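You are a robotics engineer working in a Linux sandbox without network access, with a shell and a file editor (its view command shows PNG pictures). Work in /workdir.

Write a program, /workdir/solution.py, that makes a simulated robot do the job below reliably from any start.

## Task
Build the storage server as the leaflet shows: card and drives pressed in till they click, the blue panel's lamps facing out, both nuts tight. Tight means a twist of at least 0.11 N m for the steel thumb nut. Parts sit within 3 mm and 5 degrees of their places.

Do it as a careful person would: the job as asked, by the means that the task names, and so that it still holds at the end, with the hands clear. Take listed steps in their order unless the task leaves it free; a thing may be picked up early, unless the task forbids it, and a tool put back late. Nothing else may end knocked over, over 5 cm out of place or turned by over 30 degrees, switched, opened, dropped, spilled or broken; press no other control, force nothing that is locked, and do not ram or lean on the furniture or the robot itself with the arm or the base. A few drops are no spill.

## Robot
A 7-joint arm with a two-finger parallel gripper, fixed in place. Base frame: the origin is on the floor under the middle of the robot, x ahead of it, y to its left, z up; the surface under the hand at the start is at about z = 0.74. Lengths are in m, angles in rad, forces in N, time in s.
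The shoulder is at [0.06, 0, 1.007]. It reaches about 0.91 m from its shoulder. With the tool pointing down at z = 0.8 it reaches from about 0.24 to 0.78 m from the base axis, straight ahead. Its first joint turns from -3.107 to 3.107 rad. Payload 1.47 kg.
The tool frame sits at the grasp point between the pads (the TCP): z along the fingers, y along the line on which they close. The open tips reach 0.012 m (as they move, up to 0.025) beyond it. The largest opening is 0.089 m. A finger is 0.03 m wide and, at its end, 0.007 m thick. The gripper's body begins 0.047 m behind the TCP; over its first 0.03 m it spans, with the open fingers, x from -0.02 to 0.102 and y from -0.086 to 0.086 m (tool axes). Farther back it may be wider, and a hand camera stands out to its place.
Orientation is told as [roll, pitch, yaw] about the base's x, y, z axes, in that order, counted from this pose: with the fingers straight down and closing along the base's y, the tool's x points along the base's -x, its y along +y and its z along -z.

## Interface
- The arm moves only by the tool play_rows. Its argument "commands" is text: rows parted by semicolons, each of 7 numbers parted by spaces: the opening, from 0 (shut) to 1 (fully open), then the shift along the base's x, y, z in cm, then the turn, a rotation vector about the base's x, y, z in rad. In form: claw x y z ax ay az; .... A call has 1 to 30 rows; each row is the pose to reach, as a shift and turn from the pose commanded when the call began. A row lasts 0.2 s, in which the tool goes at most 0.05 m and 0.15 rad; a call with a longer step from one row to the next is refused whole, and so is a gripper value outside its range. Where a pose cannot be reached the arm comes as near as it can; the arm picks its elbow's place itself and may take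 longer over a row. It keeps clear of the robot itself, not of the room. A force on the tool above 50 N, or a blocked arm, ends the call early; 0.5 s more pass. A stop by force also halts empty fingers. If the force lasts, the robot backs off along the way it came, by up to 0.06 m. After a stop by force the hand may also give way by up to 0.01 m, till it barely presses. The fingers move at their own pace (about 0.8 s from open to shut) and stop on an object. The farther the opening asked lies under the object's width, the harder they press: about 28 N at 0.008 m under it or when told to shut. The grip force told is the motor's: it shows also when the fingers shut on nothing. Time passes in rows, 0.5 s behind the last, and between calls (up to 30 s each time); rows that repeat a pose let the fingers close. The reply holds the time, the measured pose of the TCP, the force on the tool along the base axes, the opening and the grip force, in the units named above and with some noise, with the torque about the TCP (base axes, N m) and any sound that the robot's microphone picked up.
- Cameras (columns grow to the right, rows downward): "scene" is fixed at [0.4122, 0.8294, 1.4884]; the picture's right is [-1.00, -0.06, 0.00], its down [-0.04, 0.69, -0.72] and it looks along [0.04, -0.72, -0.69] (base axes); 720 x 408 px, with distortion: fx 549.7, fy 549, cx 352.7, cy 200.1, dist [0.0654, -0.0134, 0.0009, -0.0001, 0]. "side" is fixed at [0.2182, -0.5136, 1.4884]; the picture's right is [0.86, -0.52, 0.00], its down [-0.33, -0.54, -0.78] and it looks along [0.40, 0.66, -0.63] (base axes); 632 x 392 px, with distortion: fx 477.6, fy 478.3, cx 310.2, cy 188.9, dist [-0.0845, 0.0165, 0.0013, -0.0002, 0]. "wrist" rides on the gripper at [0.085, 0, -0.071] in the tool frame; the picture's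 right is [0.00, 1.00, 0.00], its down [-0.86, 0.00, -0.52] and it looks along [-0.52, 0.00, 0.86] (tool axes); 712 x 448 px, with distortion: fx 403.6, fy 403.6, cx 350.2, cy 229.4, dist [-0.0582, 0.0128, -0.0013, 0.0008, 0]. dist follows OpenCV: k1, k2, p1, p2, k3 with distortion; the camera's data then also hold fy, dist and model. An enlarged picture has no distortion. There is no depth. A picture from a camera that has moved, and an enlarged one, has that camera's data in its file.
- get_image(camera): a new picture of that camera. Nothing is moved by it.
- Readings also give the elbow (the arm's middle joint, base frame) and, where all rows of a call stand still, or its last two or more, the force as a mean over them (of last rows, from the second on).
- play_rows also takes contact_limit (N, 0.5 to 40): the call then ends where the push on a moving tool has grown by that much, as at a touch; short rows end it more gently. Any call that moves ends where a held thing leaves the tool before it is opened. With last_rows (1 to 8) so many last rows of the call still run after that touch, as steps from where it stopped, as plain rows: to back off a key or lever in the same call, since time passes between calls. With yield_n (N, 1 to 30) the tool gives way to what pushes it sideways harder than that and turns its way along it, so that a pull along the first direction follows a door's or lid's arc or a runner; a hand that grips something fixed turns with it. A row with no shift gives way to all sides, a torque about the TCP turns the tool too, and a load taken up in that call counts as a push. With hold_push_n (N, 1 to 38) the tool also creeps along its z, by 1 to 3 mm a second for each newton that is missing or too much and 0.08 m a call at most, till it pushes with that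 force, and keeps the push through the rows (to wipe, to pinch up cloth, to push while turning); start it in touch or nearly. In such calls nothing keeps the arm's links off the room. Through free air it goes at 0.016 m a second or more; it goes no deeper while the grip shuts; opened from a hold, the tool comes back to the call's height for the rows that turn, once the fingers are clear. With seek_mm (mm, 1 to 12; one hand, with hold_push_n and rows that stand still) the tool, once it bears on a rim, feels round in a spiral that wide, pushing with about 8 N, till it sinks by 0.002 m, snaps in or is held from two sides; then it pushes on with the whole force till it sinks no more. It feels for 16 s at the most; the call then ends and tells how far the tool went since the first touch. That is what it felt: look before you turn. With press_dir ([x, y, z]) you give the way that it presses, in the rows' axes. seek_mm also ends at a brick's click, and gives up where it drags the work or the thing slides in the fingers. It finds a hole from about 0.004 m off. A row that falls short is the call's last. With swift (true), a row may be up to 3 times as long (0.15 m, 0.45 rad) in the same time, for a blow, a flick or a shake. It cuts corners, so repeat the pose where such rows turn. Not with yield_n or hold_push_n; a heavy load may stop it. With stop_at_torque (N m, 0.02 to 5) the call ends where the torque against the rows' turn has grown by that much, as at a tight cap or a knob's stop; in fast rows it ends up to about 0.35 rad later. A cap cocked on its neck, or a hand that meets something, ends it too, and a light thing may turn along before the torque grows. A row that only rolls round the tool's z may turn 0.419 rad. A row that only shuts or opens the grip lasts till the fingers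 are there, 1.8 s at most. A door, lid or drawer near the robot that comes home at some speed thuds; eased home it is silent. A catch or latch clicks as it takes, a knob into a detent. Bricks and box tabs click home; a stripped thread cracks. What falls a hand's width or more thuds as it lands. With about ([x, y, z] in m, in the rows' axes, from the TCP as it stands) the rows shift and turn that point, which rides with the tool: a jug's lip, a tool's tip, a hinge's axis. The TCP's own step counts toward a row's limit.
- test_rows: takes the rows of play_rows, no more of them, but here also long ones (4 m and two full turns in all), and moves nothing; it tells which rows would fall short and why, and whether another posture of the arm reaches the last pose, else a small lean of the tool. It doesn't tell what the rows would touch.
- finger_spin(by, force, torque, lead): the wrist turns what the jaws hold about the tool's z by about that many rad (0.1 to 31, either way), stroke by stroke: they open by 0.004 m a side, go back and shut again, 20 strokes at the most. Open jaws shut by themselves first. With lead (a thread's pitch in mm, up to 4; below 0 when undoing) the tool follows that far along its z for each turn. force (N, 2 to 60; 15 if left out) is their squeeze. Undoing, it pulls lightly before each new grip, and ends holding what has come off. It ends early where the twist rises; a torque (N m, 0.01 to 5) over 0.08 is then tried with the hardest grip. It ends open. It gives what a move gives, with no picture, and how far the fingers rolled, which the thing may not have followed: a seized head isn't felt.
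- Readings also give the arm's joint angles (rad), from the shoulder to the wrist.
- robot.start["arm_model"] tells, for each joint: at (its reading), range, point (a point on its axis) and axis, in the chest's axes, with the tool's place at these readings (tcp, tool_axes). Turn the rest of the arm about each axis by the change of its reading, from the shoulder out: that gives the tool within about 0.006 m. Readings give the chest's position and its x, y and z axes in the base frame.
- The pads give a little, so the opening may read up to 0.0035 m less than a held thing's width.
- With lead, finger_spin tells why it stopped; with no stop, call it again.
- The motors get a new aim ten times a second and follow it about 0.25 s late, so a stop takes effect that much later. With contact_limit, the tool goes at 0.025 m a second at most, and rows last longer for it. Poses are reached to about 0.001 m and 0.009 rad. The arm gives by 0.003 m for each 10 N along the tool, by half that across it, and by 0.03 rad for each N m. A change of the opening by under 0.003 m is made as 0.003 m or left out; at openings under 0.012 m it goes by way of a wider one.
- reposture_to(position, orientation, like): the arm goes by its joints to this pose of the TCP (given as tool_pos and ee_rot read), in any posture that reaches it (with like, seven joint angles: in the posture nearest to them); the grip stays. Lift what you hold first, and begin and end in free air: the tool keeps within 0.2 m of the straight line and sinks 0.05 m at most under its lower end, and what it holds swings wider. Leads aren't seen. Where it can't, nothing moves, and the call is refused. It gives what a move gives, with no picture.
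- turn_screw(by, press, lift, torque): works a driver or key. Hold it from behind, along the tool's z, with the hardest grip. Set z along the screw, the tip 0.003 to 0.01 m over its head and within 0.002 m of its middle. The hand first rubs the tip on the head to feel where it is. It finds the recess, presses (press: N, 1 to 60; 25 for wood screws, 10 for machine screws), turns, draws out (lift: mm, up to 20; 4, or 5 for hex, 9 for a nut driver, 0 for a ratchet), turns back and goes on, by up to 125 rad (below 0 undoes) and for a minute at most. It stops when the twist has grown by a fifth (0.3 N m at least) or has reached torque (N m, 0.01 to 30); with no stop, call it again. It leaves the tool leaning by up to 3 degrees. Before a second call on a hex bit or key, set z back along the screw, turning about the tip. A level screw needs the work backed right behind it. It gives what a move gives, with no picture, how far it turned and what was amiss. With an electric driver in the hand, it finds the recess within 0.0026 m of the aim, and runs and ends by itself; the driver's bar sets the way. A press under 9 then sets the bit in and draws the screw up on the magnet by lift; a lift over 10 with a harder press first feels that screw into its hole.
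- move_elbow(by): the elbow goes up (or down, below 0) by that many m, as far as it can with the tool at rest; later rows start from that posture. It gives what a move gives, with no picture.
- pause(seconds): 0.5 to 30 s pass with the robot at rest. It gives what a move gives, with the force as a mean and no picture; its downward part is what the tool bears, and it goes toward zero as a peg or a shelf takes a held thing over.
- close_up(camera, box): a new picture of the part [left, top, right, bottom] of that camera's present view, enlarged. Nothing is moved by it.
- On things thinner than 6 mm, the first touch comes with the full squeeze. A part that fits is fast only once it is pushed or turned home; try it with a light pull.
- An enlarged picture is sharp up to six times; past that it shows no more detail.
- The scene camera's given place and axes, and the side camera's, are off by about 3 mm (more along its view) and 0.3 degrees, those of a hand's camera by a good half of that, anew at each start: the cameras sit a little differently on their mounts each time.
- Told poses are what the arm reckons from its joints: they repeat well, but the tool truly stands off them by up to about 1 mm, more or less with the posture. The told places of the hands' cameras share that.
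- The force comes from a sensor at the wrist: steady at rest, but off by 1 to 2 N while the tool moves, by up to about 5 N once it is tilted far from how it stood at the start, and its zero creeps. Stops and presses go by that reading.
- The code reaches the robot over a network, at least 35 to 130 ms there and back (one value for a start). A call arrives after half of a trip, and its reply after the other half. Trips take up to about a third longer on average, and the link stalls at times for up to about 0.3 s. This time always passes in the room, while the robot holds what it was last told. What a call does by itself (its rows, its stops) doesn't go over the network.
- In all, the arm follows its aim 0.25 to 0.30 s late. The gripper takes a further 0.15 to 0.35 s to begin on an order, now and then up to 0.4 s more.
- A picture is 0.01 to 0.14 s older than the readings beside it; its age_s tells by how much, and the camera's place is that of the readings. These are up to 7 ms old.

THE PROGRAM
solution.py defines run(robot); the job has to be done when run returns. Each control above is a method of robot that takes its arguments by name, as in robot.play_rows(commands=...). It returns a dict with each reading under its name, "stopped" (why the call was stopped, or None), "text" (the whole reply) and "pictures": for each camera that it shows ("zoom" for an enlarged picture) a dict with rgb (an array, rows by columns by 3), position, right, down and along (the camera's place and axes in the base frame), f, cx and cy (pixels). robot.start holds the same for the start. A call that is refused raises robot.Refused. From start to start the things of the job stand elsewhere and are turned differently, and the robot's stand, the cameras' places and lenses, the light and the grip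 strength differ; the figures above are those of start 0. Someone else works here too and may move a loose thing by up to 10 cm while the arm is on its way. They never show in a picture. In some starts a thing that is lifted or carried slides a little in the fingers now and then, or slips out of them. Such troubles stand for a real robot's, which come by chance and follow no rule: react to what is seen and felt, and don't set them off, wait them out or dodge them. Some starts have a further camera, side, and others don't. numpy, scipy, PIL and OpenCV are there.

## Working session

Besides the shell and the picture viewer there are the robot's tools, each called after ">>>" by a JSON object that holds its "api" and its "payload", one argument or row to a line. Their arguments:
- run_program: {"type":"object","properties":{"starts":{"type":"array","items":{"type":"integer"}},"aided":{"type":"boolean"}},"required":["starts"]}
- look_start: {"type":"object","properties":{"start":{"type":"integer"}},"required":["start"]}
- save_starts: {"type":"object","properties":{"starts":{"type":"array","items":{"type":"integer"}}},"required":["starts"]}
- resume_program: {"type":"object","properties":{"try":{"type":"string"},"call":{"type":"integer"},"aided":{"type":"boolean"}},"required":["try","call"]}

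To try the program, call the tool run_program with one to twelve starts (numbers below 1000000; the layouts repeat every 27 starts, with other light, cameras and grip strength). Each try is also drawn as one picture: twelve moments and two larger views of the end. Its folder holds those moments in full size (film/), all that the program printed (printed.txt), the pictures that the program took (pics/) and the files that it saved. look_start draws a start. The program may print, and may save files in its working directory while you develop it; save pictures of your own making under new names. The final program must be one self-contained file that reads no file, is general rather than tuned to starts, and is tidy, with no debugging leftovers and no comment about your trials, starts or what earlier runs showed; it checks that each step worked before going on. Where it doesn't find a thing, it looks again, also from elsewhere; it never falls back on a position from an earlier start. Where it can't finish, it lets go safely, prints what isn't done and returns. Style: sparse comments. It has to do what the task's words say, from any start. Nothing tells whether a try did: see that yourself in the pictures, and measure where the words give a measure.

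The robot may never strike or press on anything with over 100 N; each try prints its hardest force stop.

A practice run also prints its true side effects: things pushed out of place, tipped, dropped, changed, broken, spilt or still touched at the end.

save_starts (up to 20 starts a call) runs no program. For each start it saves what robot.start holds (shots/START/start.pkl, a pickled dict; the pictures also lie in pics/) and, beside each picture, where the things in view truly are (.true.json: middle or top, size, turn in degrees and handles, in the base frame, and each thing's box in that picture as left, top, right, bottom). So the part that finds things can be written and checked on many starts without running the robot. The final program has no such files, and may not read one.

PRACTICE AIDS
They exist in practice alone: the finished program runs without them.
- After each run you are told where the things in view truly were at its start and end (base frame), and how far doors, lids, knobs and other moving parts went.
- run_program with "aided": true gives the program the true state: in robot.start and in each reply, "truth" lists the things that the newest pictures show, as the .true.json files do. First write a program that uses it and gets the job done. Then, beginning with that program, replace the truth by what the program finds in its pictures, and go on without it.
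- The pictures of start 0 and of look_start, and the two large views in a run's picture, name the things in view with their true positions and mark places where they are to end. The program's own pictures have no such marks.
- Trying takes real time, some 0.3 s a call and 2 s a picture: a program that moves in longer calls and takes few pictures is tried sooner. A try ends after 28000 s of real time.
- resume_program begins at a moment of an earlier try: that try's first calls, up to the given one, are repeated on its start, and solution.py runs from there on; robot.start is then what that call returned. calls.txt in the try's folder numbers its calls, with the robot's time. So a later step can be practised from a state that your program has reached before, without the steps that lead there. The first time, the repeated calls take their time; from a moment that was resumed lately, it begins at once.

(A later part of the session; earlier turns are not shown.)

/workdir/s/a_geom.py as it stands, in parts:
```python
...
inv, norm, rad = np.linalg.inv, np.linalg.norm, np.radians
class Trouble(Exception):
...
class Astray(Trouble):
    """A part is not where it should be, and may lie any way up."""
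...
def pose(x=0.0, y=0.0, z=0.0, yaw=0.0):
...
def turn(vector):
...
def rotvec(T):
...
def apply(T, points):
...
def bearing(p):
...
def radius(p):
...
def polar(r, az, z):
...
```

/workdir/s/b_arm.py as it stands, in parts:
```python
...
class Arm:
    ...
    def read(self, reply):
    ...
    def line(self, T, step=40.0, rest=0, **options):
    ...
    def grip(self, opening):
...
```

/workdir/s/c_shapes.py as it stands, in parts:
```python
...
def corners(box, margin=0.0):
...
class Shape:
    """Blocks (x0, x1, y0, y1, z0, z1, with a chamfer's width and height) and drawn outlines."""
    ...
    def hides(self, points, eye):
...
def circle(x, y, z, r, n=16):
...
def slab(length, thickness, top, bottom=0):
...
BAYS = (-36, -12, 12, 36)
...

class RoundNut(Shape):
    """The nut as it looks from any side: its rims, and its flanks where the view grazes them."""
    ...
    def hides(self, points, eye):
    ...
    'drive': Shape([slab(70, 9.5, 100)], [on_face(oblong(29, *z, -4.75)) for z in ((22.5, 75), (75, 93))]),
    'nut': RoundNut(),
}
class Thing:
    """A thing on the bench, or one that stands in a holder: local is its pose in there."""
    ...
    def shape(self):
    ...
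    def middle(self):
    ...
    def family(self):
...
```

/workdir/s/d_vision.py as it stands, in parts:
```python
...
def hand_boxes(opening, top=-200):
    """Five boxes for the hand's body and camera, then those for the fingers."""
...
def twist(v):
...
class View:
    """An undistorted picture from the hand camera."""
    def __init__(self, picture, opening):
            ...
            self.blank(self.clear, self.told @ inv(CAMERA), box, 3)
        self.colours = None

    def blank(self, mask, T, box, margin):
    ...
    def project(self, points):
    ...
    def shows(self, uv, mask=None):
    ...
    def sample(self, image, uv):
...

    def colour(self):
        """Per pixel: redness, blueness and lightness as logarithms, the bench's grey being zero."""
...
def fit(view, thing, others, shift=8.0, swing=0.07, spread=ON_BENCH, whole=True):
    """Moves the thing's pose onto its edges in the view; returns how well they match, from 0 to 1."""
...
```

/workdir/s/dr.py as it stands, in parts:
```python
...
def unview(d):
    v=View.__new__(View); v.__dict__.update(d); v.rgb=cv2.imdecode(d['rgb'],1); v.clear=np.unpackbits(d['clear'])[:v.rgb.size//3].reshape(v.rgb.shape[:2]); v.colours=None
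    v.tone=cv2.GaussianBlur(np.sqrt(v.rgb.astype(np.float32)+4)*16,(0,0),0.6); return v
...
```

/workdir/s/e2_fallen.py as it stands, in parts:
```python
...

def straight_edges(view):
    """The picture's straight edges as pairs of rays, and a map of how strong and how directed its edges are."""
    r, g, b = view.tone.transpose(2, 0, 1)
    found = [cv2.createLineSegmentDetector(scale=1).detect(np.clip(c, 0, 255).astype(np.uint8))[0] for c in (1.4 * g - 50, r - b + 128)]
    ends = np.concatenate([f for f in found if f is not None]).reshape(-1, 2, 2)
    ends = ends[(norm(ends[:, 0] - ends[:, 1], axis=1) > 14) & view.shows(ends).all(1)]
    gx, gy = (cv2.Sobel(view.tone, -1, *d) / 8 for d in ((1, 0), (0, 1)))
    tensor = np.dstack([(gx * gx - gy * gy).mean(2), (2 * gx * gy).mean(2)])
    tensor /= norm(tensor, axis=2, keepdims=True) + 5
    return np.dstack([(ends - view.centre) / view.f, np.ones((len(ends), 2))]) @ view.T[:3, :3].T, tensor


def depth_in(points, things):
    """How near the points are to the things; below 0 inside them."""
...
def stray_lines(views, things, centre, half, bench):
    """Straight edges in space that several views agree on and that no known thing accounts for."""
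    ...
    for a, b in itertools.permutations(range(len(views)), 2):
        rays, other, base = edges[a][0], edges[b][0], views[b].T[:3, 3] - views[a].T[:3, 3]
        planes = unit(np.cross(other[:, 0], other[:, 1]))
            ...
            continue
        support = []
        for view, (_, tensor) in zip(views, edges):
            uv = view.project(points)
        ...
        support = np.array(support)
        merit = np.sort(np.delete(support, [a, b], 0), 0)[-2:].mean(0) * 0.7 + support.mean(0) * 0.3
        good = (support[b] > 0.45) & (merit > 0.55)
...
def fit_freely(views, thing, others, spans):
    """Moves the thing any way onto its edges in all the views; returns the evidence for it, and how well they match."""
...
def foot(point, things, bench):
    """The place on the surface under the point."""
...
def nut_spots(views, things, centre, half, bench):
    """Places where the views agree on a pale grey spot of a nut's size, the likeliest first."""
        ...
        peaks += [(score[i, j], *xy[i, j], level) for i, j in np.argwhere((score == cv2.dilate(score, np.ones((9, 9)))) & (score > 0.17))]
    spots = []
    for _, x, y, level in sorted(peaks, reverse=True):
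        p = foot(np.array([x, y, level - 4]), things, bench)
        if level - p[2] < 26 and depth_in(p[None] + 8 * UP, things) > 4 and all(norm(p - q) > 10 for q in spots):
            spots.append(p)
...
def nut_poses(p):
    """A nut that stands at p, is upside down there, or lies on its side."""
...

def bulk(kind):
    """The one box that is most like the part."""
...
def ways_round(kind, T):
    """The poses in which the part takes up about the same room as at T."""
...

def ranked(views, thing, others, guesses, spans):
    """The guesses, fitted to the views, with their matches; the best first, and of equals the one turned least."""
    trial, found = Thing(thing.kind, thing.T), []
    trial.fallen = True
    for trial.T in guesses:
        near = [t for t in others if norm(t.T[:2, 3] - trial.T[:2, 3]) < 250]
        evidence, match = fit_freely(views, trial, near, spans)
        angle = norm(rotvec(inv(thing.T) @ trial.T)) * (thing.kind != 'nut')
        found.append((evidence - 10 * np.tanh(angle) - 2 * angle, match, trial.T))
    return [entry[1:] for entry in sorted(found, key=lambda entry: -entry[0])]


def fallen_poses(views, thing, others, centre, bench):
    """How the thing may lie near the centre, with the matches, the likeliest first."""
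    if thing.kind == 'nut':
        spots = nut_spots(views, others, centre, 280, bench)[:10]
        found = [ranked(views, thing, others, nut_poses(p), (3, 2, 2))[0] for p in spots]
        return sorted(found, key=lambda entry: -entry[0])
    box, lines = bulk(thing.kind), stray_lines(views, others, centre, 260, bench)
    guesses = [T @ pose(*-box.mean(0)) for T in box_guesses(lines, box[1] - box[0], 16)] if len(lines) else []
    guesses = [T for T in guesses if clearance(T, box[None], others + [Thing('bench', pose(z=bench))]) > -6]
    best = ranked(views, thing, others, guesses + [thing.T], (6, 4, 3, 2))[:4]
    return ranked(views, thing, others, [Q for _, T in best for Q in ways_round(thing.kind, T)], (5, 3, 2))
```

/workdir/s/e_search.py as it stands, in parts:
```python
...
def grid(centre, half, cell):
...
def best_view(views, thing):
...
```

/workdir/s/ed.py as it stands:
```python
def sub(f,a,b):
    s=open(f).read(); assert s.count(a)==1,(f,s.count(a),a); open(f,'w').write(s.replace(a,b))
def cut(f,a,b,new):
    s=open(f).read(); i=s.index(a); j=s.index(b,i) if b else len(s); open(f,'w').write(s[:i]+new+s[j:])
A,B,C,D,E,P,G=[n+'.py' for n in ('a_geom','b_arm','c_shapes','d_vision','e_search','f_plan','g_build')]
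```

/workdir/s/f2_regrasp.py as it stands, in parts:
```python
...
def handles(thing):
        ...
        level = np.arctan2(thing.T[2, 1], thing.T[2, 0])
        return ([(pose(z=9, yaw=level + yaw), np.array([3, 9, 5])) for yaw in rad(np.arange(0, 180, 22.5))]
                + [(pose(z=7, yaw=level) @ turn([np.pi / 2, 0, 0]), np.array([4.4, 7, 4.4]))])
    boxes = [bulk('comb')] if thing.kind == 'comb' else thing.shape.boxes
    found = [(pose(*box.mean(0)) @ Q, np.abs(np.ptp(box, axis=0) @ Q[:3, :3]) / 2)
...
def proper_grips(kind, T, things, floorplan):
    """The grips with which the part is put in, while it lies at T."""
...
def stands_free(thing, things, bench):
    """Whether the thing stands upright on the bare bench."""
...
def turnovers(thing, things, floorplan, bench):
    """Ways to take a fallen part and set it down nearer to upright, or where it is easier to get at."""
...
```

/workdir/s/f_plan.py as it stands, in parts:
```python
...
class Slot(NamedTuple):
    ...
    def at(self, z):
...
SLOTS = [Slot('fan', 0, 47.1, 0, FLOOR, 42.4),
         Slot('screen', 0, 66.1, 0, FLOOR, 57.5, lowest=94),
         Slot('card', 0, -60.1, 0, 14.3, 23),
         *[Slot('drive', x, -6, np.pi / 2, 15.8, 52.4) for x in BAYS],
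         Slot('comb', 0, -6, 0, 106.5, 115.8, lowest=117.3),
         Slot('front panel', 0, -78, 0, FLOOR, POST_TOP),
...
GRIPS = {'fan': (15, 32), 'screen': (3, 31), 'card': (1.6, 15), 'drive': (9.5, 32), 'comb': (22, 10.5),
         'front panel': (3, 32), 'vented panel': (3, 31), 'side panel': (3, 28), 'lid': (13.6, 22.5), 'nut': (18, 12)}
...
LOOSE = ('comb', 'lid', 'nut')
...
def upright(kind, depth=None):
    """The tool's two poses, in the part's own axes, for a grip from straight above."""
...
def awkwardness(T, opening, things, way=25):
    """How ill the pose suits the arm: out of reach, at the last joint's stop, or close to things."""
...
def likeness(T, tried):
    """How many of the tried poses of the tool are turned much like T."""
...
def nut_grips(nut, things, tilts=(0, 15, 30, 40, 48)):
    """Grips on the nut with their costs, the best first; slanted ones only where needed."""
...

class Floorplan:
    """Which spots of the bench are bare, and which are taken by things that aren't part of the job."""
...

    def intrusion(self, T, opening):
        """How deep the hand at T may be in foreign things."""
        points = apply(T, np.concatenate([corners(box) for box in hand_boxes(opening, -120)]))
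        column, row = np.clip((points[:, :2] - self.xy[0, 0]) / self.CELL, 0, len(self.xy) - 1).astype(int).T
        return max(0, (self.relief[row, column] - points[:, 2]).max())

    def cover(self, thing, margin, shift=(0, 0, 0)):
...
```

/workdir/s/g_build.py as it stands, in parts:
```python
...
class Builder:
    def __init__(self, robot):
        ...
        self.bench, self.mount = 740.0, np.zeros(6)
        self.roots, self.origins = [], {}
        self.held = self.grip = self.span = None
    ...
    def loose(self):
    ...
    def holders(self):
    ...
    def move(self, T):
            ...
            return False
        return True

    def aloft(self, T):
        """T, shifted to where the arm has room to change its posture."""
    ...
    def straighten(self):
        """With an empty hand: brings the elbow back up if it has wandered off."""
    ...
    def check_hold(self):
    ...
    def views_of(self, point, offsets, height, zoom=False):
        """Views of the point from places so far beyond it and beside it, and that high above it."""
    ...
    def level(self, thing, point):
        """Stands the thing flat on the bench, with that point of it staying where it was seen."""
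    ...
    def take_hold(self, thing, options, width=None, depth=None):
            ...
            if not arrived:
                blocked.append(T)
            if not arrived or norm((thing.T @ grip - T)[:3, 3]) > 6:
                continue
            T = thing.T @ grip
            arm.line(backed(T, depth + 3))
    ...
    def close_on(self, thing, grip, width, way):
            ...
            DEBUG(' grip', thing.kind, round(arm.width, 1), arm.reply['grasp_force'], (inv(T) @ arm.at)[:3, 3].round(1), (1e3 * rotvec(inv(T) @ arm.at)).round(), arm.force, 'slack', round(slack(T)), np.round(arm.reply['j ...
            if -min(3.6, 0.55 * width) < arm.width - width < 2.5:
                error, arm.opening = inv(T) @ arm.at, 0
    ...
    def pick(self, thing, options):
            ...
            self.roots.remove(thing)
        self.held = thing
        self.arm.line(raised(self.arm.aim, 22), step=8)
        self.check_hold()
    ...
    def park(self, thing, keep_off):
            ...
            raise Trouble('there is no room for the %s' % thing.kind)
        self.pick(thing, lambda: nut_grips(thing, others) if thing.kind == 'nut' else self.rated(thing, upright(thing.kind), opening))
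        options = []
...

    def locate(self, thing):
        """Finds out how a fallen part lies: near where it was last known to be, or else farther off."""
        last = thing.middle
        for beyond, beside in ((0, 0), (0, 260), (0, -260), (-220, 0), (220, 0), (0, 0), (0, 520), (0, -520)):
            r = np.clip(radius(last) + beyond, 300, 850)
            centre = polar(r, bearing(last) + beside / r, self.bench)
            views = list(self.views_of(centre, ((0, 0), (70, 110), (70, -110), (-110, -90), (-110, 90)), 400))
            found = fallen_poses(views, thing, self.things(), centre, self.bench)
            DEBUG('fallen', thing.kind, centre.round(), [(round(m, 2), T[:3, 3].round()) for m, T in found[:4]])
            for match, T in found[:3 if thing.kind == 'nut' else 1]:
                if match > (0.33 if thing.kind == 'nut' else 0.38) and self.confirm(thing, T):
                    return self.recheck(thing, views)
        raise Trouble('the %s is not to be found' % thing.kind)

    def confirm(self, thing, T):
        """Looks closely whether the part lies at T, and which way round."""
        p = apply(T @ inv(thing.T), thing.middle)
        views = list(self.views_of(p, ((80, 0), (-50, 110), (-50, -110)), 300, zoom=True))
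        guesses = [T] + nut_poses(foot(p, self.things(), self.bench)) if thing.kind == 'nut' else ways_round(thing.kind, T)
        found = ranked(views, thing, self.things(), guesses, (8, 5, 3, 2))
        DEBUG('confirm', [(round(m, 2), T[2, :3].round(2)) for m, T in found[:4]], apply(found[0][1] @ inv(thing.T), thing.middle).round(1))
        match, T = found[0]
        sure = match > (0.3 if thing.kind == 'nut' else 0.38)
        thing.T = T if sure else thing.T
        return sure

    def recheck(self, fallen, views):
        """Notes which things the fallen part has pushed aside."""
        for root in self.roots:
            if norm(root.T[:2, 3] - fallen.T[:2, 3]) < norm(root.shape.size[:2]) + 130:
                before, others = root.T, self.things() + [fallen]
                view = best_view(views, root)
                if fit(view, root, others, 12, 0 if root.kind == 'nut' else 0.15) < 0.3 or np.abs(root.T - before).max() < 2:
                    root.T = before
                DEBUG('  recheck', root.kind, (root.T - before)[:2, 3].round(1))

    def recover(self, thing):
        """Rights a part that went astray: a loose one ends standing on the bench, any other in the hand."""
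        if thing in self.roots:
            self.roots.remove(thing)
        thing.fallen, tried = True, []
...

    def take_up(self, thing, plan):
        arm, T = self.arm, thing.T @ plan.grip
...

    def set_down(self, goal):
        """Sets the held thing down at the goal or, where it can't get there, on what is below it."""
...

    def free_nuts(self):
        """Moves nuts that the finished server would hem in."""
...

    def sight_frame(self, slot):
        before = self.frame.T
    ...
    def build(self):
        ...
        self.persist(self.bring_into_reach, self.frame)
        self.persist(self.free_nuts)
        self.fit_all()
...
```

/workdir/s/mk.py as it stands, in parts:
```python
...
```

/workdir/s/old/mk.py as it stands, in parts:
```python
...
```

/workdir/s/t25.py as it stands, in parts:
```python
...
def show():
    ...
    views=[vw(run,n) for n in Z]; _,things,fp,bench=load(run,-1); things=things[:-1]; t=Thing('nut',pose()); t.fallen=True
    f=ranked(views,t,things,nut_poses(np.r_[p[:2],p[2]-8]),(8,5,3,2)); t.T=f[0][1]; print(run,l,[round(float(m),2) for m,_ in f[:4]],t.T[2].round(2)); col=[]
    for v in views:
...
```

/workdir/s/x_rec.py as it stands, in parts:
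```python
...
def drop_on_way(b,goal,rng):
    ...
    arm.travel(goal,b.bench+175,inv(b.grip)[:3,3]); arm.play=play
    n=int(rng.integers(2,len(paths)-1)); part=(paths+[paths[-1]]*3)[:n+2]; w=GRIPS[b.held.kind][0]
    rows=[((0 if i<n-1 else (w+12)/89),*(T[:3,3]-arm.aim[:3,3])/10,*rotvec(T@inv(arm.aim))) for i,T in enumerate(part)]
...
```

View /workdir/s/m1.png

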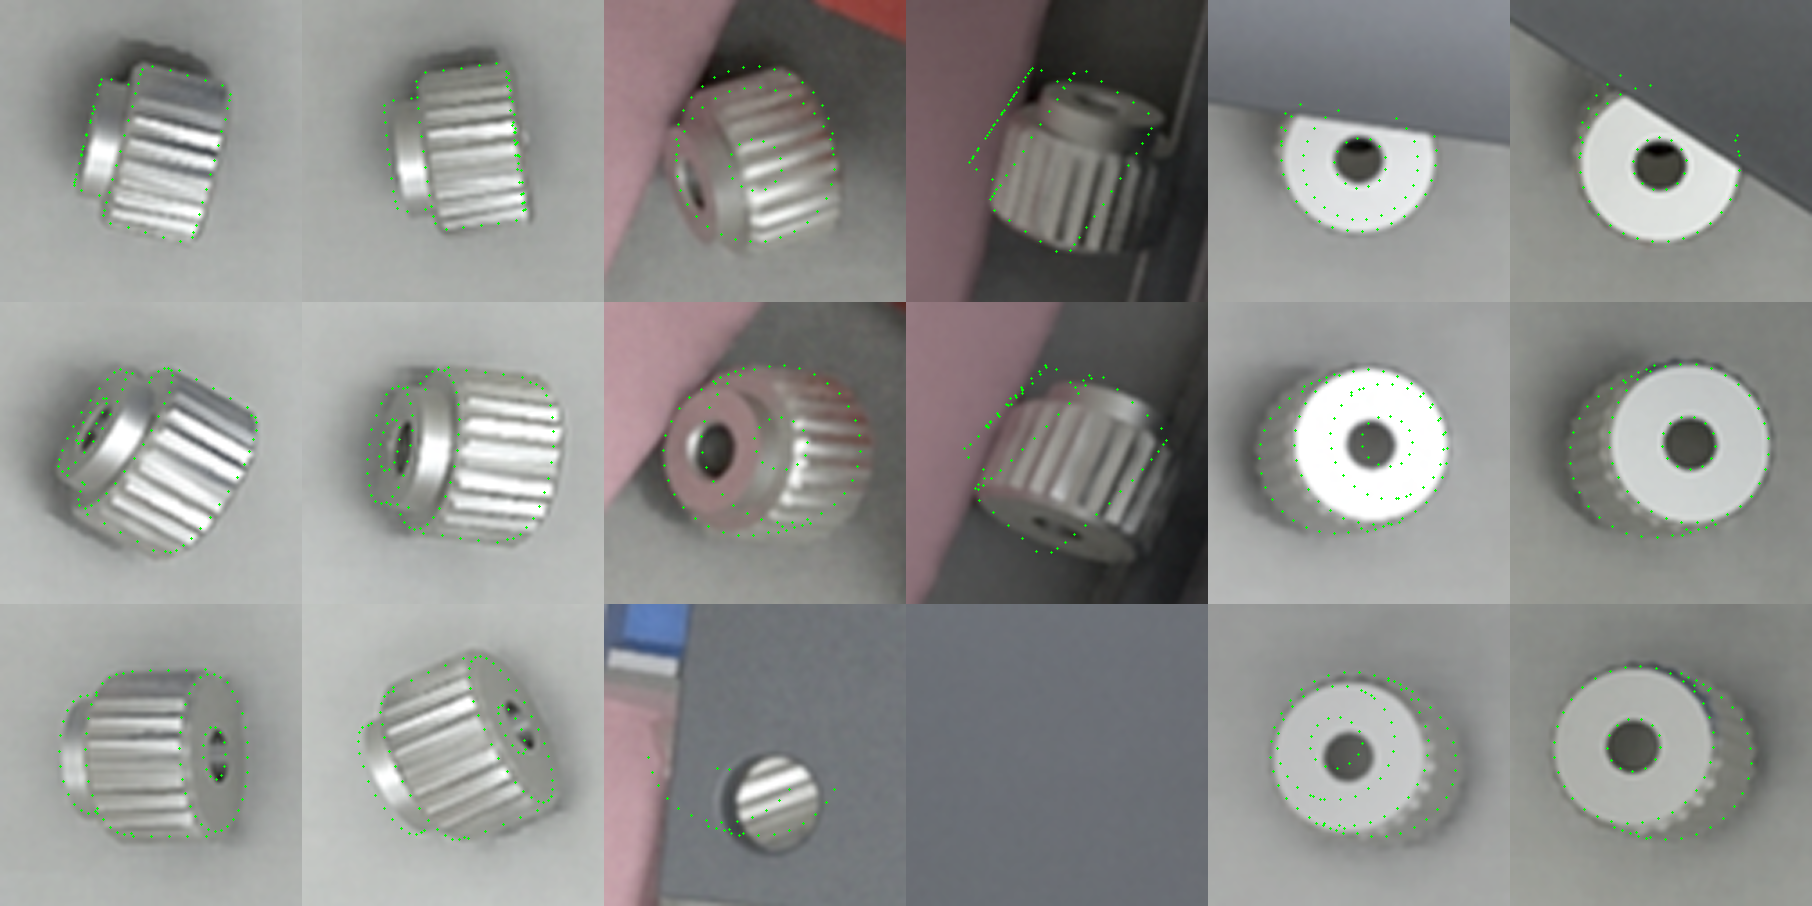

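```bash
cd /workdir/s; python3 - <<'E'
exec(open('ed.py').read())
F,R='e2_fallen.py','f2_regrasp.py'
sub(C,"class RoundNut(Shape):",'''def tapered_comb():
    teeth = np.reshape([-50] + [x + side for x in BAYS for side in (-5.3, 5.3)] + [50], (5, 2))
    face = np.array([p for a, b in teeth for p in ((a, 11, 9.3), (a, 11, 4.3), (a + 2, 9, 0), (b - 2, 9, 0), (b, 11, 4.3), (b, 11, 9.3))])
    face[[0, -1], 2] = 15
    faces = [face, face * (1, -1, 1)]
    blocks = [block for a, b in teeth for block in ((a, b, -11, 11, 4.3, 9.3), (a + 2, b - 2, -9, 9, 0, 4.3))]
    return Shape(blocks + [slab(100, 22, 15, 9.3)], faces + list(np.stack(faces, 1)), edged=False)


class RoundNut(Shape):''')
sub(C,"    'nut': RoundNut(),","    'comb': tapered_comb(),\n    'nut': RoundNut(),")
cut(F,"def ranked(views","def fallen_poses",'''def ranked(views, thing, others, guesses, spans):
    """The guesses, fitted to the views, with their matches; the best first, and of equals the one turned least."""
    trial, found = Thing(thing.kind, thing.T), []
    trial.fallen = True
    for trial.T in guesses:
        near = [t for t in others if norm(t.T[:2, 3] - trial.T[:2, 3]) < 250]
        evidence, match = fit_freely(views, trial, near, spans)
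        angle = norm(rotvec(inv(thing.T) @ trial.T)) * (thing.kind != 'nut')
        found.append((evidence - 10 * np.tanh(angle) - 2 * angle, match, trial.T))
    return [entry[1:] for entry in sorted(found, key=lambda entry: -entry[0])]


def refined(views, thing, others, guesses):
    """The best pose and its match, after fresh starts around the best guesses."""
    size, chance = np.ptp(bulk(thing.kind), axis=0), np.random.default_rng(0)
    centre, swing = pose(*bulk(thing.kind).mean(0)), 6 / norm(size * (1 - np.eye(3)), axis=1)
    found = ranked(views, thing, others, guesses, (8, 5, 3, 2))
    for count in (4, 2, 1):
        best = [T for _, T in found[:count]]
        shaken = [T @ centre @ twist(chance.normal(0, np.r_[2, 2, 2, swing])) @ inv(centre) for T in best * (16 // count)]
        found = ranked(views, thing, others, best + shaken, (6, 4, 3, 2))
    return found[0]


''')
sub(F,"""def fallen_poses(views, thing, others, centre, bench):
    \"\"\"How the thing may lie near the centre, with the matches, the likeliest first.\"\"\"
    if thing.kind == 'nut':
        spots = nut_spots(views, others, centre, 280, bench)[:10]
""","""def fallen_poses(views, thing, others, centre, bench, floorplan):
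    \"\"\"How the thing may lie near the centre, with the matches, the likeliest first.\"\"\"
    if thing.kind == 'nut':
        spots = [p for p in nut_spots(views, others, centre, 280, bench) if floorplan.was_free(p)][:10]
""")
sub(F,"""bulk(thing.kind), stray_lines(views, others, centre, 260, bench)
""","""bulk(thing.kind), stray_lines(views, others, centre, 260, bench)
    lines = lines[floorplan.was_free(lines.mean(1))]
""")
sub(P,"""    def intrusion(self, T, opening):
        \"\"\"How deep the hand at T may be in foreign things.\"\"\"
        points = apply(T, np.concatenate([corners(box) for box in hand_boxes(opening, -120)]))
        column, row = np.clip((points[:, :2] - self.xy[0, 0]) / self.CELL, 0, len(self.xy) - 1).astype(int).T
        return max(0, (self.relief[row, column] - points[:, 2]).max())
""","""    def cells(self, points):
        return tuple(np.clip((points[..., :2] - self.xy[0, 0]) / self.CELL, 0, len(self.xy) - 1).astype(int).T[::-1])

    def was_free(self, points):
        \"\"\"Whether the points lie over the bench, and not over foreign things.\"\"\"
        return ~(self.foreign | self.unseen)[self.cells(points)]

    def intrusion(self, T, opening):
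        \"\"\"How deep the hand and the wrist at T may be in foreign things.\"\"\"
        points = apply(T, np.concatenate([corners(box) for box in hand_boxes(opening, -120)] + [circle(0, 0, z, 50) for z in (-180, -250)]))
        return max(0, (self.relief[self.cells(points)] - points[:, 2]).max())
""")
sub(P,"class Floorplan:",'''def usual_grips(thing, things):
    """Grips on a thing that stands as it should, with their costs, the best first."""
    if thing.kind == 'nut':
        return nut_grips(thing, things)
    options = [(awkwardness(thing.T @ grip, GRIPS[thing.kind][0] + 14, things), grip) for grip in upright(thing.kind)]
    return sorted(options, key=lambda option: option[0])


class Floorplan:''')
sub(R,"""        return ([(pose(z=9, yaw=level + yaw), np.array([3, 9, 5])) for yaw in rad(np.arange(0, 180, 22.5))]
                + [(pose(z=7, yaw=level) @ turn([np.pi / 2, 0, 0]), np.array([4.4, 7, 4.4]))])
""","""        # gripped askew, a lying nut turns square to the fingers
        return ([(pose(z=9, yaw=level + yaw), np.array([3, 9, 5])) for yaw in rad(np.arange(0, 180, 22.5))]
                + [(pose(z=7, yaw=level) @ turn([rad(a), 0, 0]), np.array([4.4, 7, 4.4] if a == 90 else [2.6, 10, 2.6]))
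                   for a in ((30, 60, 90, 120, 150) if abs(thing.T[2, 2]) < 0.9 else ())])
""")
sub(G,"if -min(3.6, 0.55 * width) < arm.width - width < 2.5:","if min(max(width - 3.6, 0.45 * width), 12 if thing.kind == 'nut' else width) < arm.width < width + 2.5:")
sub(G,"lambda: nut_grips(thing, others) if thing.kind == 'nut' else self.rated(thing, upright(thing.kind), opening))","lambda: usual_grips(thing, others))")
cut(G,"    def free_nuts(self):","    def sight_frame",'''    def make_room(self):
        """Moves loose parts that the growing server would hem in."""
        for thing in self.loose():
            earlier = itertools.takewhile(lambda slot: slot.kind != thing.kind, SLOTS)
            server = [Thing(slot.kind, self.frame.T @ slot.at(slot.seat)) for slot in earlier] + self.holders()
            now, later = usual_grips(thing, self.things(thing))[0][0], usual_grips(thing, server)[0][0]
            DEBUG(thing.kind, thing.T[:2, 3].round(), 'now', round(now), 'later', round(later))
            if later > max(20, now + 3):
                self.park(thing, self.plan_shifts()[1])

''')
sub(G,"self.persist(self.free_nuts)","self.persist(self.make_room)")
cut(G,"    def locate(self, thing):","    def take_up",'''    def locate(self, thing):
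        """Finds out how a fallen part lies: near where it was last known to be, or else farther off."""
        last, best, wanted = thing.middle, (0.0, None, None), 0.38 if thing.kind == 'nut' else 0.41
        for beyond, beside in ((0, 0), (0, 200), (0, -200), (-170, 0), (170, 0), (0, 0), (0, 450), (0, -450)):
            r = np.clip(radius(last) + beyond, 350, 850)
            centre = polar(r, bearing(last) + beside / r, self.bench)
            views = list(self.views_of(centre, ((0, 0), (70, 110), (70, -110), (-110, -90), (-110, 90)), 400))
            found = fallen_poses(views, thing, self.things(), centre, self.bench, self.floorplan)
            DEBUG('fallen', thing.kind, centre.round(), [(round(m, 2), T[:3, 3].round()) for m, T in found[:3]])
            for match, T in found[:3 if thing.kind == 'nut' else 1]:
                if match > 0.33 and best[0] < wanted:
                    best = max(best, (*self.confirm(thing, T), views), key=lambda entry: entry[0])
            if best[0] > wanted:
                thing.T = best[1]
                return self.recheck(thing, best[2])
            wanted -= 0.015
        raise Trouble('the %s is not to be found' % thing.kind)

    def confirm(self, thing, T):
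        """Looks closely at a part that may lie at T; returns how sure that is, and its exact pose."""
        p = apply(T @ inv(thing.T), thing.middle)
        views = list(self.views_of(p, ((80, 0), (-50, 110), (-50, -110)), 300, zoom=True))
        guesses = list(ways_round(thing.kind, T))
        if thing.kind == 'nut':
            guesses = [T] + nut_poses(foot(p, self.things(), self.bench)) + nut_poses(np.r_[p[:2], self.bench])
        match, T = refined(views, thing, self.things(), guesses)
        p = apply(T @ inv(thing.T), thing.middle)
        DEBUG('confirm', round(match, 2), T[2, :3].round(2), p.round(1))
        return match - 0.03 * sum(norm(p - q) < 10 for q in self.misses), T

    def recheck(self, fallen, views):
        """Notes which things the fallen part has pushed aside."""
        for root in self.roots:
            if fallen.kind != 'nut' and norm(root.T[:2, 3] - fallen.T[:2, 3]) < norm(root.shape.size[:2]) + 130:
                before, others, view = root.T, self.things() + [fallen], best_view(views, root)
                unmoved = fit(view, root, others, 0)
                if fit(view, root, others, 12, 0 if root.kind == 'nut' else 0.15) < max(0.3, unmoved + 0.08):
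                    root.T = before
                DEBUG('  recheck', root.kind, (root.T - before)[:2, 3].round(1))

    def recover(self, thing):
        """Rights a part that went astray: a loose one ends standing on the bench, any other in the hand."""
        if thing in self.roots:
            self.roots.remove(thing)
        thing.fallen, tried = True, []
        for _ in range(12):
            self.straighten()
            self.locate(thing)
            plan = self.plan_for(thing, tried)
            if plan is None:
                thing.fallen = False
                self.level(thing, (0, 0, 0))
                return self.roots.append(thing)
            DEBUG('plan', round(plan.cost), plan.width, 'tool', (thing.T @ plan.grip)[:3, 2].round(2), None if plan.goal is None else (plan.goal[2].round(1), (plan.goal @ plan.grip)[:3, 2:].T.round(2).tolist()))
            try:
                if not self.take_up(thing, plan):
                    tried.append(thing.T @ plan.grip)
                elif plan.goal is None:
                    return
                else:
                    self.set_down(plan.goal)
                    tried = []
            except Astray as trouble:
                print(trouble)
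        raise Trouble('the %s cannot be righted' % thing.kind)

    def plan_for(self, thing, tried):
        """The next thing to do with a fallen part; None if it stands ready on the bench."""
        things, plans = self.things() + [Thing('bench', pose(z=self.bench))], []
        stands = thing.kind in LOOSE and stands_free(thing, self.things(), self.bench)
        if stands and usual_grips(thing, self.things())[0][0] < 60:
            return None
        if thing.kind not in LOOSE:
            plans = [plan._replace(cost=plan.cost + self.placing(thing, plan.grip)[0])
                     for plan in proper_grips(thing.kind, thing.T, things, self.floorplan)]
        if tried or all(plan.cost > 40 for plan in plans):
            plans += turnovers(thing, things, self.floorplan, self.bench)
        plans = [plan for plan in plans if plan.cost < 500]
        if not plans and not stands:
            raise Trouble('the %s cannot be taken up as it lies' % thing.kind)
        return min(plans, key=lambda plan: plan.cost + 40 * likeness(thing.T @ plan.grip, tried), default=None)

''')
cut(G,"        self.held = thing\n        free = arm.line(pose(*40","    def set_down",'''        self.held, out = thing, pose(*40 * way) @ arm.aim
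        for _ in range(2):
            free = arm.line(out, step=5, contact_limit=10)
            self.check_hold()
            if free:
                return True
        arm.line(T, step=5, contact_limit=25)
        self.let_go()
        return False

''')
sub(G,"""                return True
            arm.grip(opening)
""","""                self.misses = []
                return True
            self.misses.append(thing.middle)
            arm.grip(opening)
""")
sub(G,"self.roots, self.origins = [], {}","self.roots, self.origins, self.misses = [], {}, []")
sub(G,"""            blocked.append(T)
        raise Trouble('the %s cannot be gripped' % thing.kind)""","""            blocked.append(T)
            if root.kind in LOOSE and len(blocked) > 2:
                raise Astray(root, 'cannot be gripped as usual')
        raise Trouble('the %s cannot be gripped' % thing.kind)""")
E
sed -i 's/^def zooms.*/def zooms(run):/' t25.py
python3 - <<'E'
s=open('/workdir/s/t25.py').read()
s=s.replace("f=ranked(views,t,things,nut_poses(np.r_[p[:2],p[2]-8]),(8,5,3,2));","t0=time.time(); f=[refined(views,t,things,nut_poses(np.r_[p[:2],p[2]-8])+nut_poses(np.r_[p[:2],bench]))]; print(round(time.time()-t0,1),end=' ');")
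open('/workdir/s/t25.py','w').write(s)
E
python3 t25.py; python3 t24.py 040_start25:-1 2>&1 | tail -3; python3 t25.py >/dev/null
```

```text
9.0 040_start10 [(0.45, ([-1.  , -0.  ,  0.08])), (0.4 [0.45] [ -1.    -0.01   0.07 747.28]
6.3 040_start10 [(0.41, ([-1.  , -0.01, -0.01])), (0.4 [0.45] [ -1.     0.06   0.07 747.13]
7.4 040_start25 [(0.33, ([-0.99,  0.01, -0.11])), (0.3 [0.35] [  0.14   0.06   0.99 739.33]
6.3 040_start12 [(0.29, ([-1.  , -0.  ,  0.03])), (0.2 [0.42] [ -0.94   0.13   0.32 748.01]
8.0 040_start12 [(0.31, ([-0.23, -0.01,  0.97])), (0.3 [0.48] [ -0.04  -0.01   1.   739.43]
7.5 040_start2 [(0.59, ([-0.06,  0.02,  1.  ])), (0.5 [0.6] [ -0.07   0.01   1.   739.21]
040_start25:-1 nut [ -0.99  -0.01  -0.12 748.89] holds 11 plans [80, 80, 80] 20.2
```

View /workdir/s/m1.png

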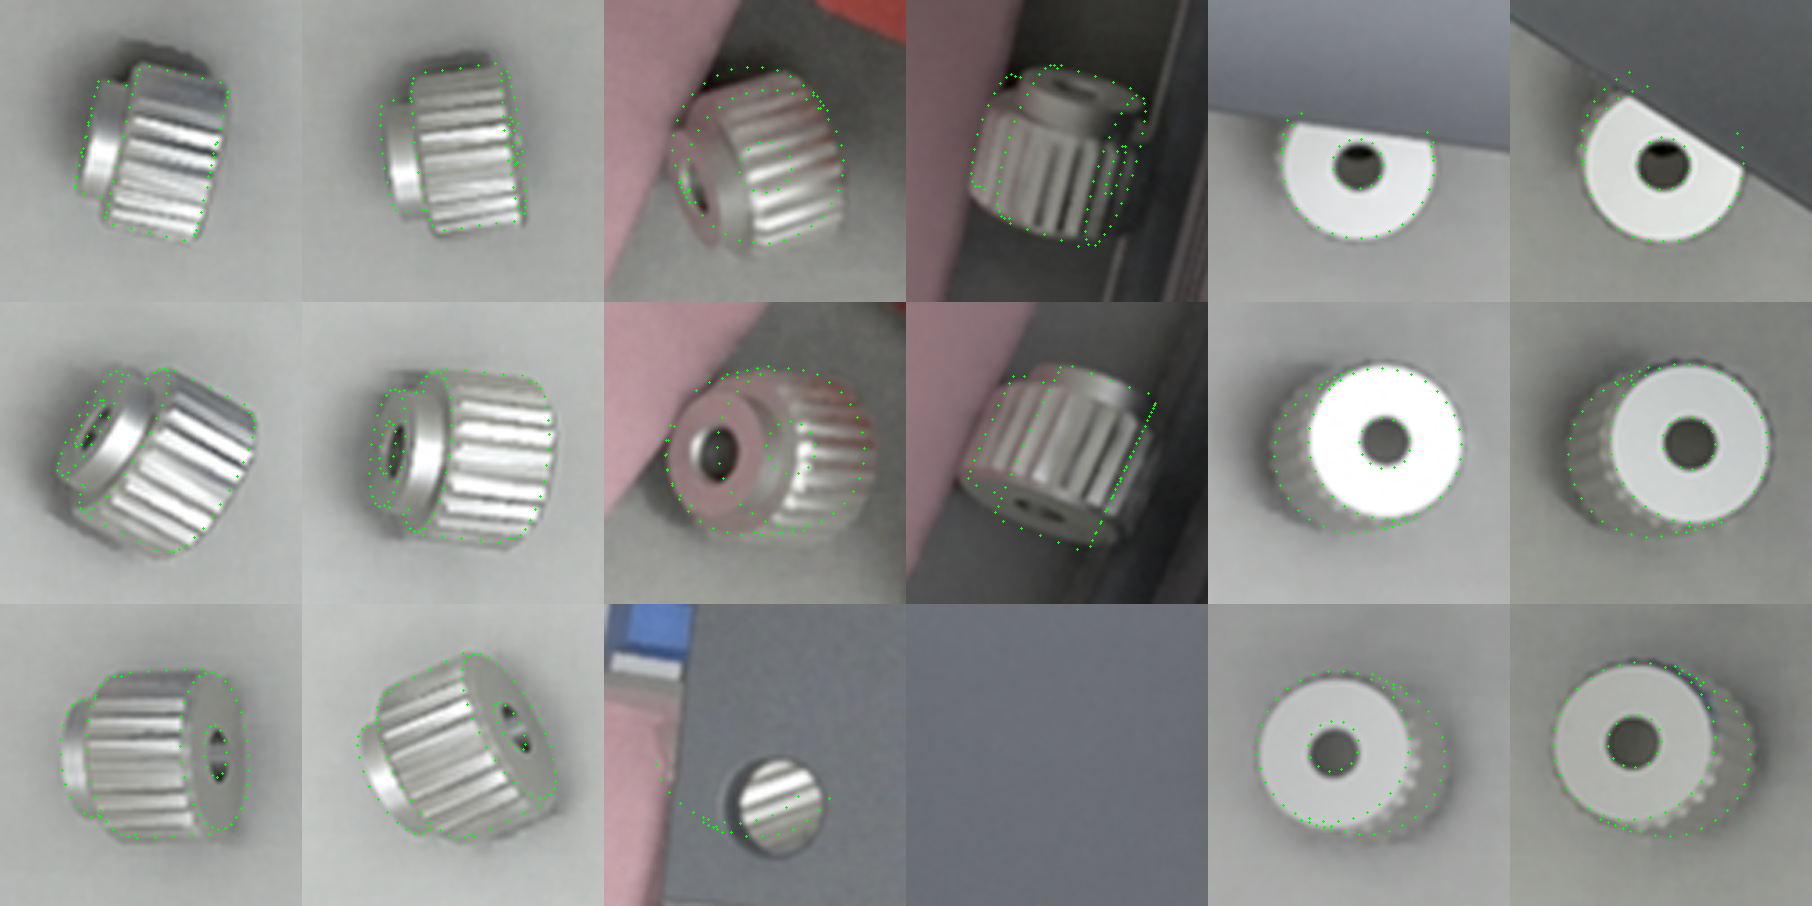

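```bash
cd /workdir/s; python3 - <<'E'
exec(open('ed.py').read())
F,R='e2_fallen.py','f2_regrasp.py'
cut(F,"def straight_edges(view):","def depth_in",'''def straight_edges(view):
    """The picture's straight edges as pairs of rays."""
    r, g, b = view.tone.transpose(2, 0, 1)
    found = [cv2.createLineSegmentDetector(scale=1).detect(np.clip(c, 0, 255).astype(np.uint8))[0] for c in (1.4 * g - 50, r - b + 128)]
    ends = np.concatenate([np.zeros((0, 1, 4))] + [f for f in found if f is not None]).reshape(-1, 2, 2)
    ends = ends[(norm(ends[:, 0] - ends[:, 1], axis=1) > 14) & view.shows(ends).all(1)]
    return np.dstack([(ends - view.centre) / view.f, np.ones((len(ends), 2))]) @ view.T[:3, :3].T


''')
sub(F,"rays, other, base = edges[a][0], edges[b][0], views","rays, other, base = edges[a], edges[b], views")
cut(F,"        support = []\n        for view, (_, tensor)","        merit = np.sort","        support = np.array([view.grain_along(points, 0.2).mean(1) for view in views])\n")
sub(D,"        self.colours = None\n","        self.colours = self.grain = None\n")
sub(D,"    def colour(self):",'''    def grain_along(self, lines, unseen):
        """For rows of points: how far the picture's edges run along the row, from -1 to 1."""
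        if self.grain is None:
            gx, gy = (cv2.Sobel(self.tone, -1, *d) / 8 for d in ((1, 0), (0, 1)))
            tensor = np.dstack([(gx * gx - gy * gy).mean(2), (2 * gx * gy).mean(2)])
            self.grain = tensor / (norm(tensor, axis=2, keepdims=True) + 5)
        uv = self.project(lines)
        x, y = unit(uv[:, -1] - uv[:, 0]).T
        return np.where(self.shows(uv), (self.sample(self.grain, uv) * np.c_[y * y - x * x, -2 * x * y][:, None]).sum(2), unseen)

    def colour(self):''')
sub(F,"def bulk(kind):",'''def knurl(view, T, others):
    """The evidence of stripes along the flank of a nut at T."""
    ridges = np.stack([circle(0, 0, z, 8.9, 40) for z in (6, 9, 12)], 1)
    facing = (unit(apply(inv(T), view.T[:3, 3]) - ridges[:, 1])[:, :2] * ridges[:, 1, :2]).sum(1) > 4
    for t in others:
        facing &= ~t.shape.hides(apply(inv(t.T) @ T, ridges[:, 1]), apply(inv(t.T), view.T[:3, 3]))
    return (view.grain_along(apply(T, ridges), 0) - 0.2)[facing].sum()


def bulk(kind):''')
sub(F,"""        angle = norm(rotvec(inv(thing.T) @ trial.T)) * (thing.kind != 'nut')
        found.append((evidence - 10 * np.tanh(angle) - 2 * angle, match, trial.T))""","""        angle = norm(rotvec(inv(thing.T) @ trial.T))
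        extra = sum(knurl(view, trial.T, near) for view in views) if thing.kind == 'nut' else -10 * np.tanh(angle) - 2 * angle
        found.append((evidence + extra, match, trial.T))""")
sub(F,"""    spots = []
    for _, x, y, level""","""    known = [t.middle for t in things if t.kind == 'nut']
    spots = []
    for _, x, y, level""")
sub(F,"and all(norm(p - q) > 10 for q in spots):","and all(norm(p - q) > 13 for q in spots + known):")
sub('dr.py',"v.colours=None","v.colours=v.grain=None")
s=open('t25.py').read().replace("t.T[2].round(2)); col","t.T[2].round(2),[round(float(knurl(v,t.T,things))) for v in views]); col"); open('t25.py','w').write(s)
E
python3 t25.py; cat t16.py
```

```text
7.5 040_start10 [(0.45, ([-1.  , -0.  ,  0.08])), (0.4 [0.45] [ -1.    -0.01   0.07 747.28] [22, 25, 23]
6.2 040_start10 [(0.41, ([-1.  , -0.01, -0.01])), (0.4 [0.45] [ -1.     0.06   0.07 747.13] [23, 26, 22]
7.9 040_start25 [(0.33, ([-0.99,  0.01, -0.11])), (0.3 [0.34] [ -0.98   0.07   0.2  748.94] [16, -5, 2]
7.0 040_start12 [(0.29, ([-1.  , -0.  ,  0.03])), (0.2 [0.43] [ -0.97  -0.24   0.06 749.81] [16, 20, 0]
7.2 040_start12 [(0.31, ([-0.23, -0.01,  0.97])), (0.3 [0.48] [ -0.04  -0.01   1.   739.43] [0, 0, 0]
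7.5 040_start2 [(0.59, ([-0.06,  0.02,  1.  ])), (0.5 [0.6] [ -0.07   0.01   1.   739.21] [0, 0, 0]
exec(open('dr.py').read())
import time
g['DEBUG']=lambda *a:None
res={}
for n,c in enumerate(itertools.chain(cases(),cases('037_*'))):
    if n%2!=int(sys.argv[1]) or (sys.argv[2:] and c['kind'] not in sys.argv[2:]): continue
    t0=time.time(); t=Thing(c['kind'],c['T']); t.fallen=True
    F=fallen_poses(c['views'],t,c['things'],c['T'][:3,3],c['bench'])
    if not F: print(c['name'],c['kind'],'none'); continue
    t.T=F[0][1]; res[n]=(c['name'],c['kind'],t.T,c['roots'],c['bench'],F[0][0])
    tr=[1000*np.array(x['centre']) for x in c['truth'] if c['kind'] in x['name'] and 'comb' not in x['name'].replace(c['kind'],'')] if 'truth' in c else [c['at']]
    print(n,c['name'],c['kind'],[round(float(f[0]),2) for f in F[:4]],'err %.1f'%min([norm(t.middle-x) for x in tr]+[999]),'up',t.T[2,:3],c.get('tilt',''),'%.0fs'%(time.time()-t0),flush=True)
    ims=[]
    for v in c['views'][:2]:
        im=off.overlay(g,v,[t],c['things'],2); u,w=(v.project(t.middle)*2).astype(int); im=cv2.copyMakeBorder(im,400,400,400,400,0); u=np.clip(u,-200,1600); w=np.clip(w,-200,1000); ims.append(im[w+260:w+540,u+260:u+540])
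    im=np.hstack(ims); cv2.putText(im,'%d %s'%(n,c['kind']),(2,16),0,.6,(0,255,255),2); cv2.imwrite('/workdir/w/f_%02d.png'%n,im)
pickle.dump({**pickle.load(open('res%s.pkl'%sys.argv[1],'rb')),**res},open('res%s.pkl_'%sys.argv[1],'wb'))
```

View /workdir/s/m1.png

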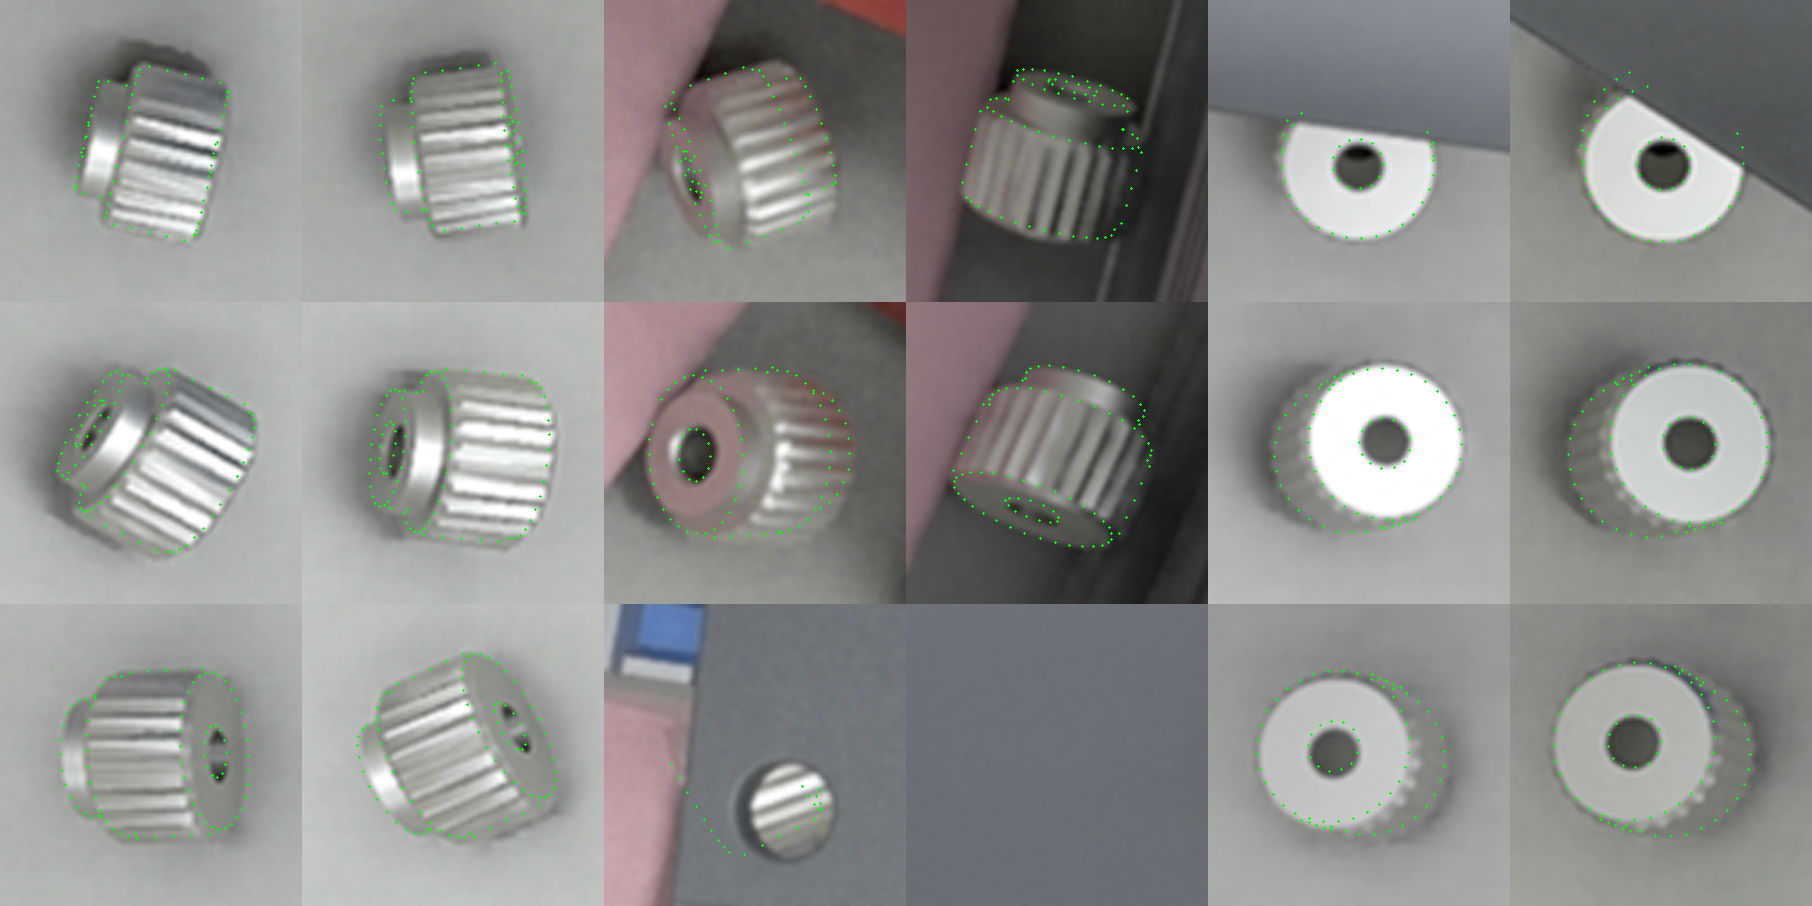

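```bash
cd /workdir/s; cat > t26.py <<'E'
exec(open('t25.py').read().split('CASES=[]')[0])
def plan_of(S):
    fp=Floorplan.__new__(Floorplan)
    for k,v in S['plan'].items(): setattr(fp,k,grid(v+560,560,2.5) if k=='xy' else v if k=='relief' else np.unpackbits(v[0])[:np.prod(v[1])].reshape(v[1])>0)
    return fp
for run,cs in (('040_start25',[(235,-540),(456,-407)]),('040_start12',[(646,29)]),('040_start14',[(588,169),(455,389)])):
    S,R=state(run,7); fp=plan_of(S); things=[t for p in S['roots'] if p[0]!='comb' for t in unpack(p).family()]
    W=sorted(int(f.split('/')[-1].split('_')[0]) for f in glob.glob('/workdir/runs/%s/pics/*_wrist.png'%run)); Z=zooms(run)[0][1]; W=[w for w in W if w<Z[0]][-5*len(cs):]
    for i,c in enumerate(cs):
        views=[]
        for n in W[5*i:5*i+5]: v=View(off.raw('/workdir/runs/%s/pics/%03d_wrist.png'%(run,n)),89); v.T=v.told@twist(off.mount(run)); views.append(v)
        t=Thing('comb',pose(*c,920)); t.fallen=True; t0=time.time()
        F=fallen_poses(views,t,things,np.r_[c,739.],S['bench'],fp); print(run,[(round(float(m),2),T[:3,3].round()) for m,T in F[:2]],round(time.time()-t0))
    t0=time.time(); m,t.T=refined([vw(run,n) for n in Z],t,things,list(ways_round('comb',F[0][1]))); print('   ',round(m,2),t.T[2].round(2),t.middle.round(),round(time.time()-t0),end=' ')
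    al=things+[Thing('bench',pose(z=S['bench']))]; print([round(p.cost) if p.cost<1e9 else None for p in sorted(turnovers(t,al,fp,S['bench']),key=lambda p:p.cost)[:2]],round(time.time()-t0))
    print('   free',fp.was_free(np.array([[832,92.],[569,476],[78,45],[916,-60]])))
E
python3 t26.py
```

```text
040_start25 [(0.24, array([ 159., -729.,  745.])), (0.24, array([ 151., -729.,  745.]))] 15
040_start25 [(0.56, array([ 271., -528.,  783.])), (0.56, array([ 271., -528.,  783.]))] 11
    0.56 [ -0.71  -0.71  -0.01 782.59] [ 270. -521.  782.] 8 [77, 77] 12
   free [False False False False]
040_start12 [(0.51, array([635., -59., 755.])), (0.51, array([635., -59., 755.]))] 23
    0.46 [ -0.12  -0.99   0.05 755.45] [640. -56. 756.] 8 [70, 70] 11
   free [ True False False False]
040_start14 [(0.25, array([679., 146., 860.])), (0.25, array([679., 146., 860.]))] 24
040_start14 [(0.62, array([592., 212., 781.])), (0.62, array([592., 212., 781.]))] 15
    0.54 [ -0.64  -0.77  -0.02 780.14] [587. 218. 780.] 11 [127, 127] 14
   free [ True  True False  True]
```

```bash
cd /workdir/s; sed -i 's/n=int(rng.integers(2,len(paths)-1))/n=int(rng.integers(5,min(15,len(paths)-1)))/' x_rec.py; python3 mk.py x_rec
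```

```text
2114 lines
```

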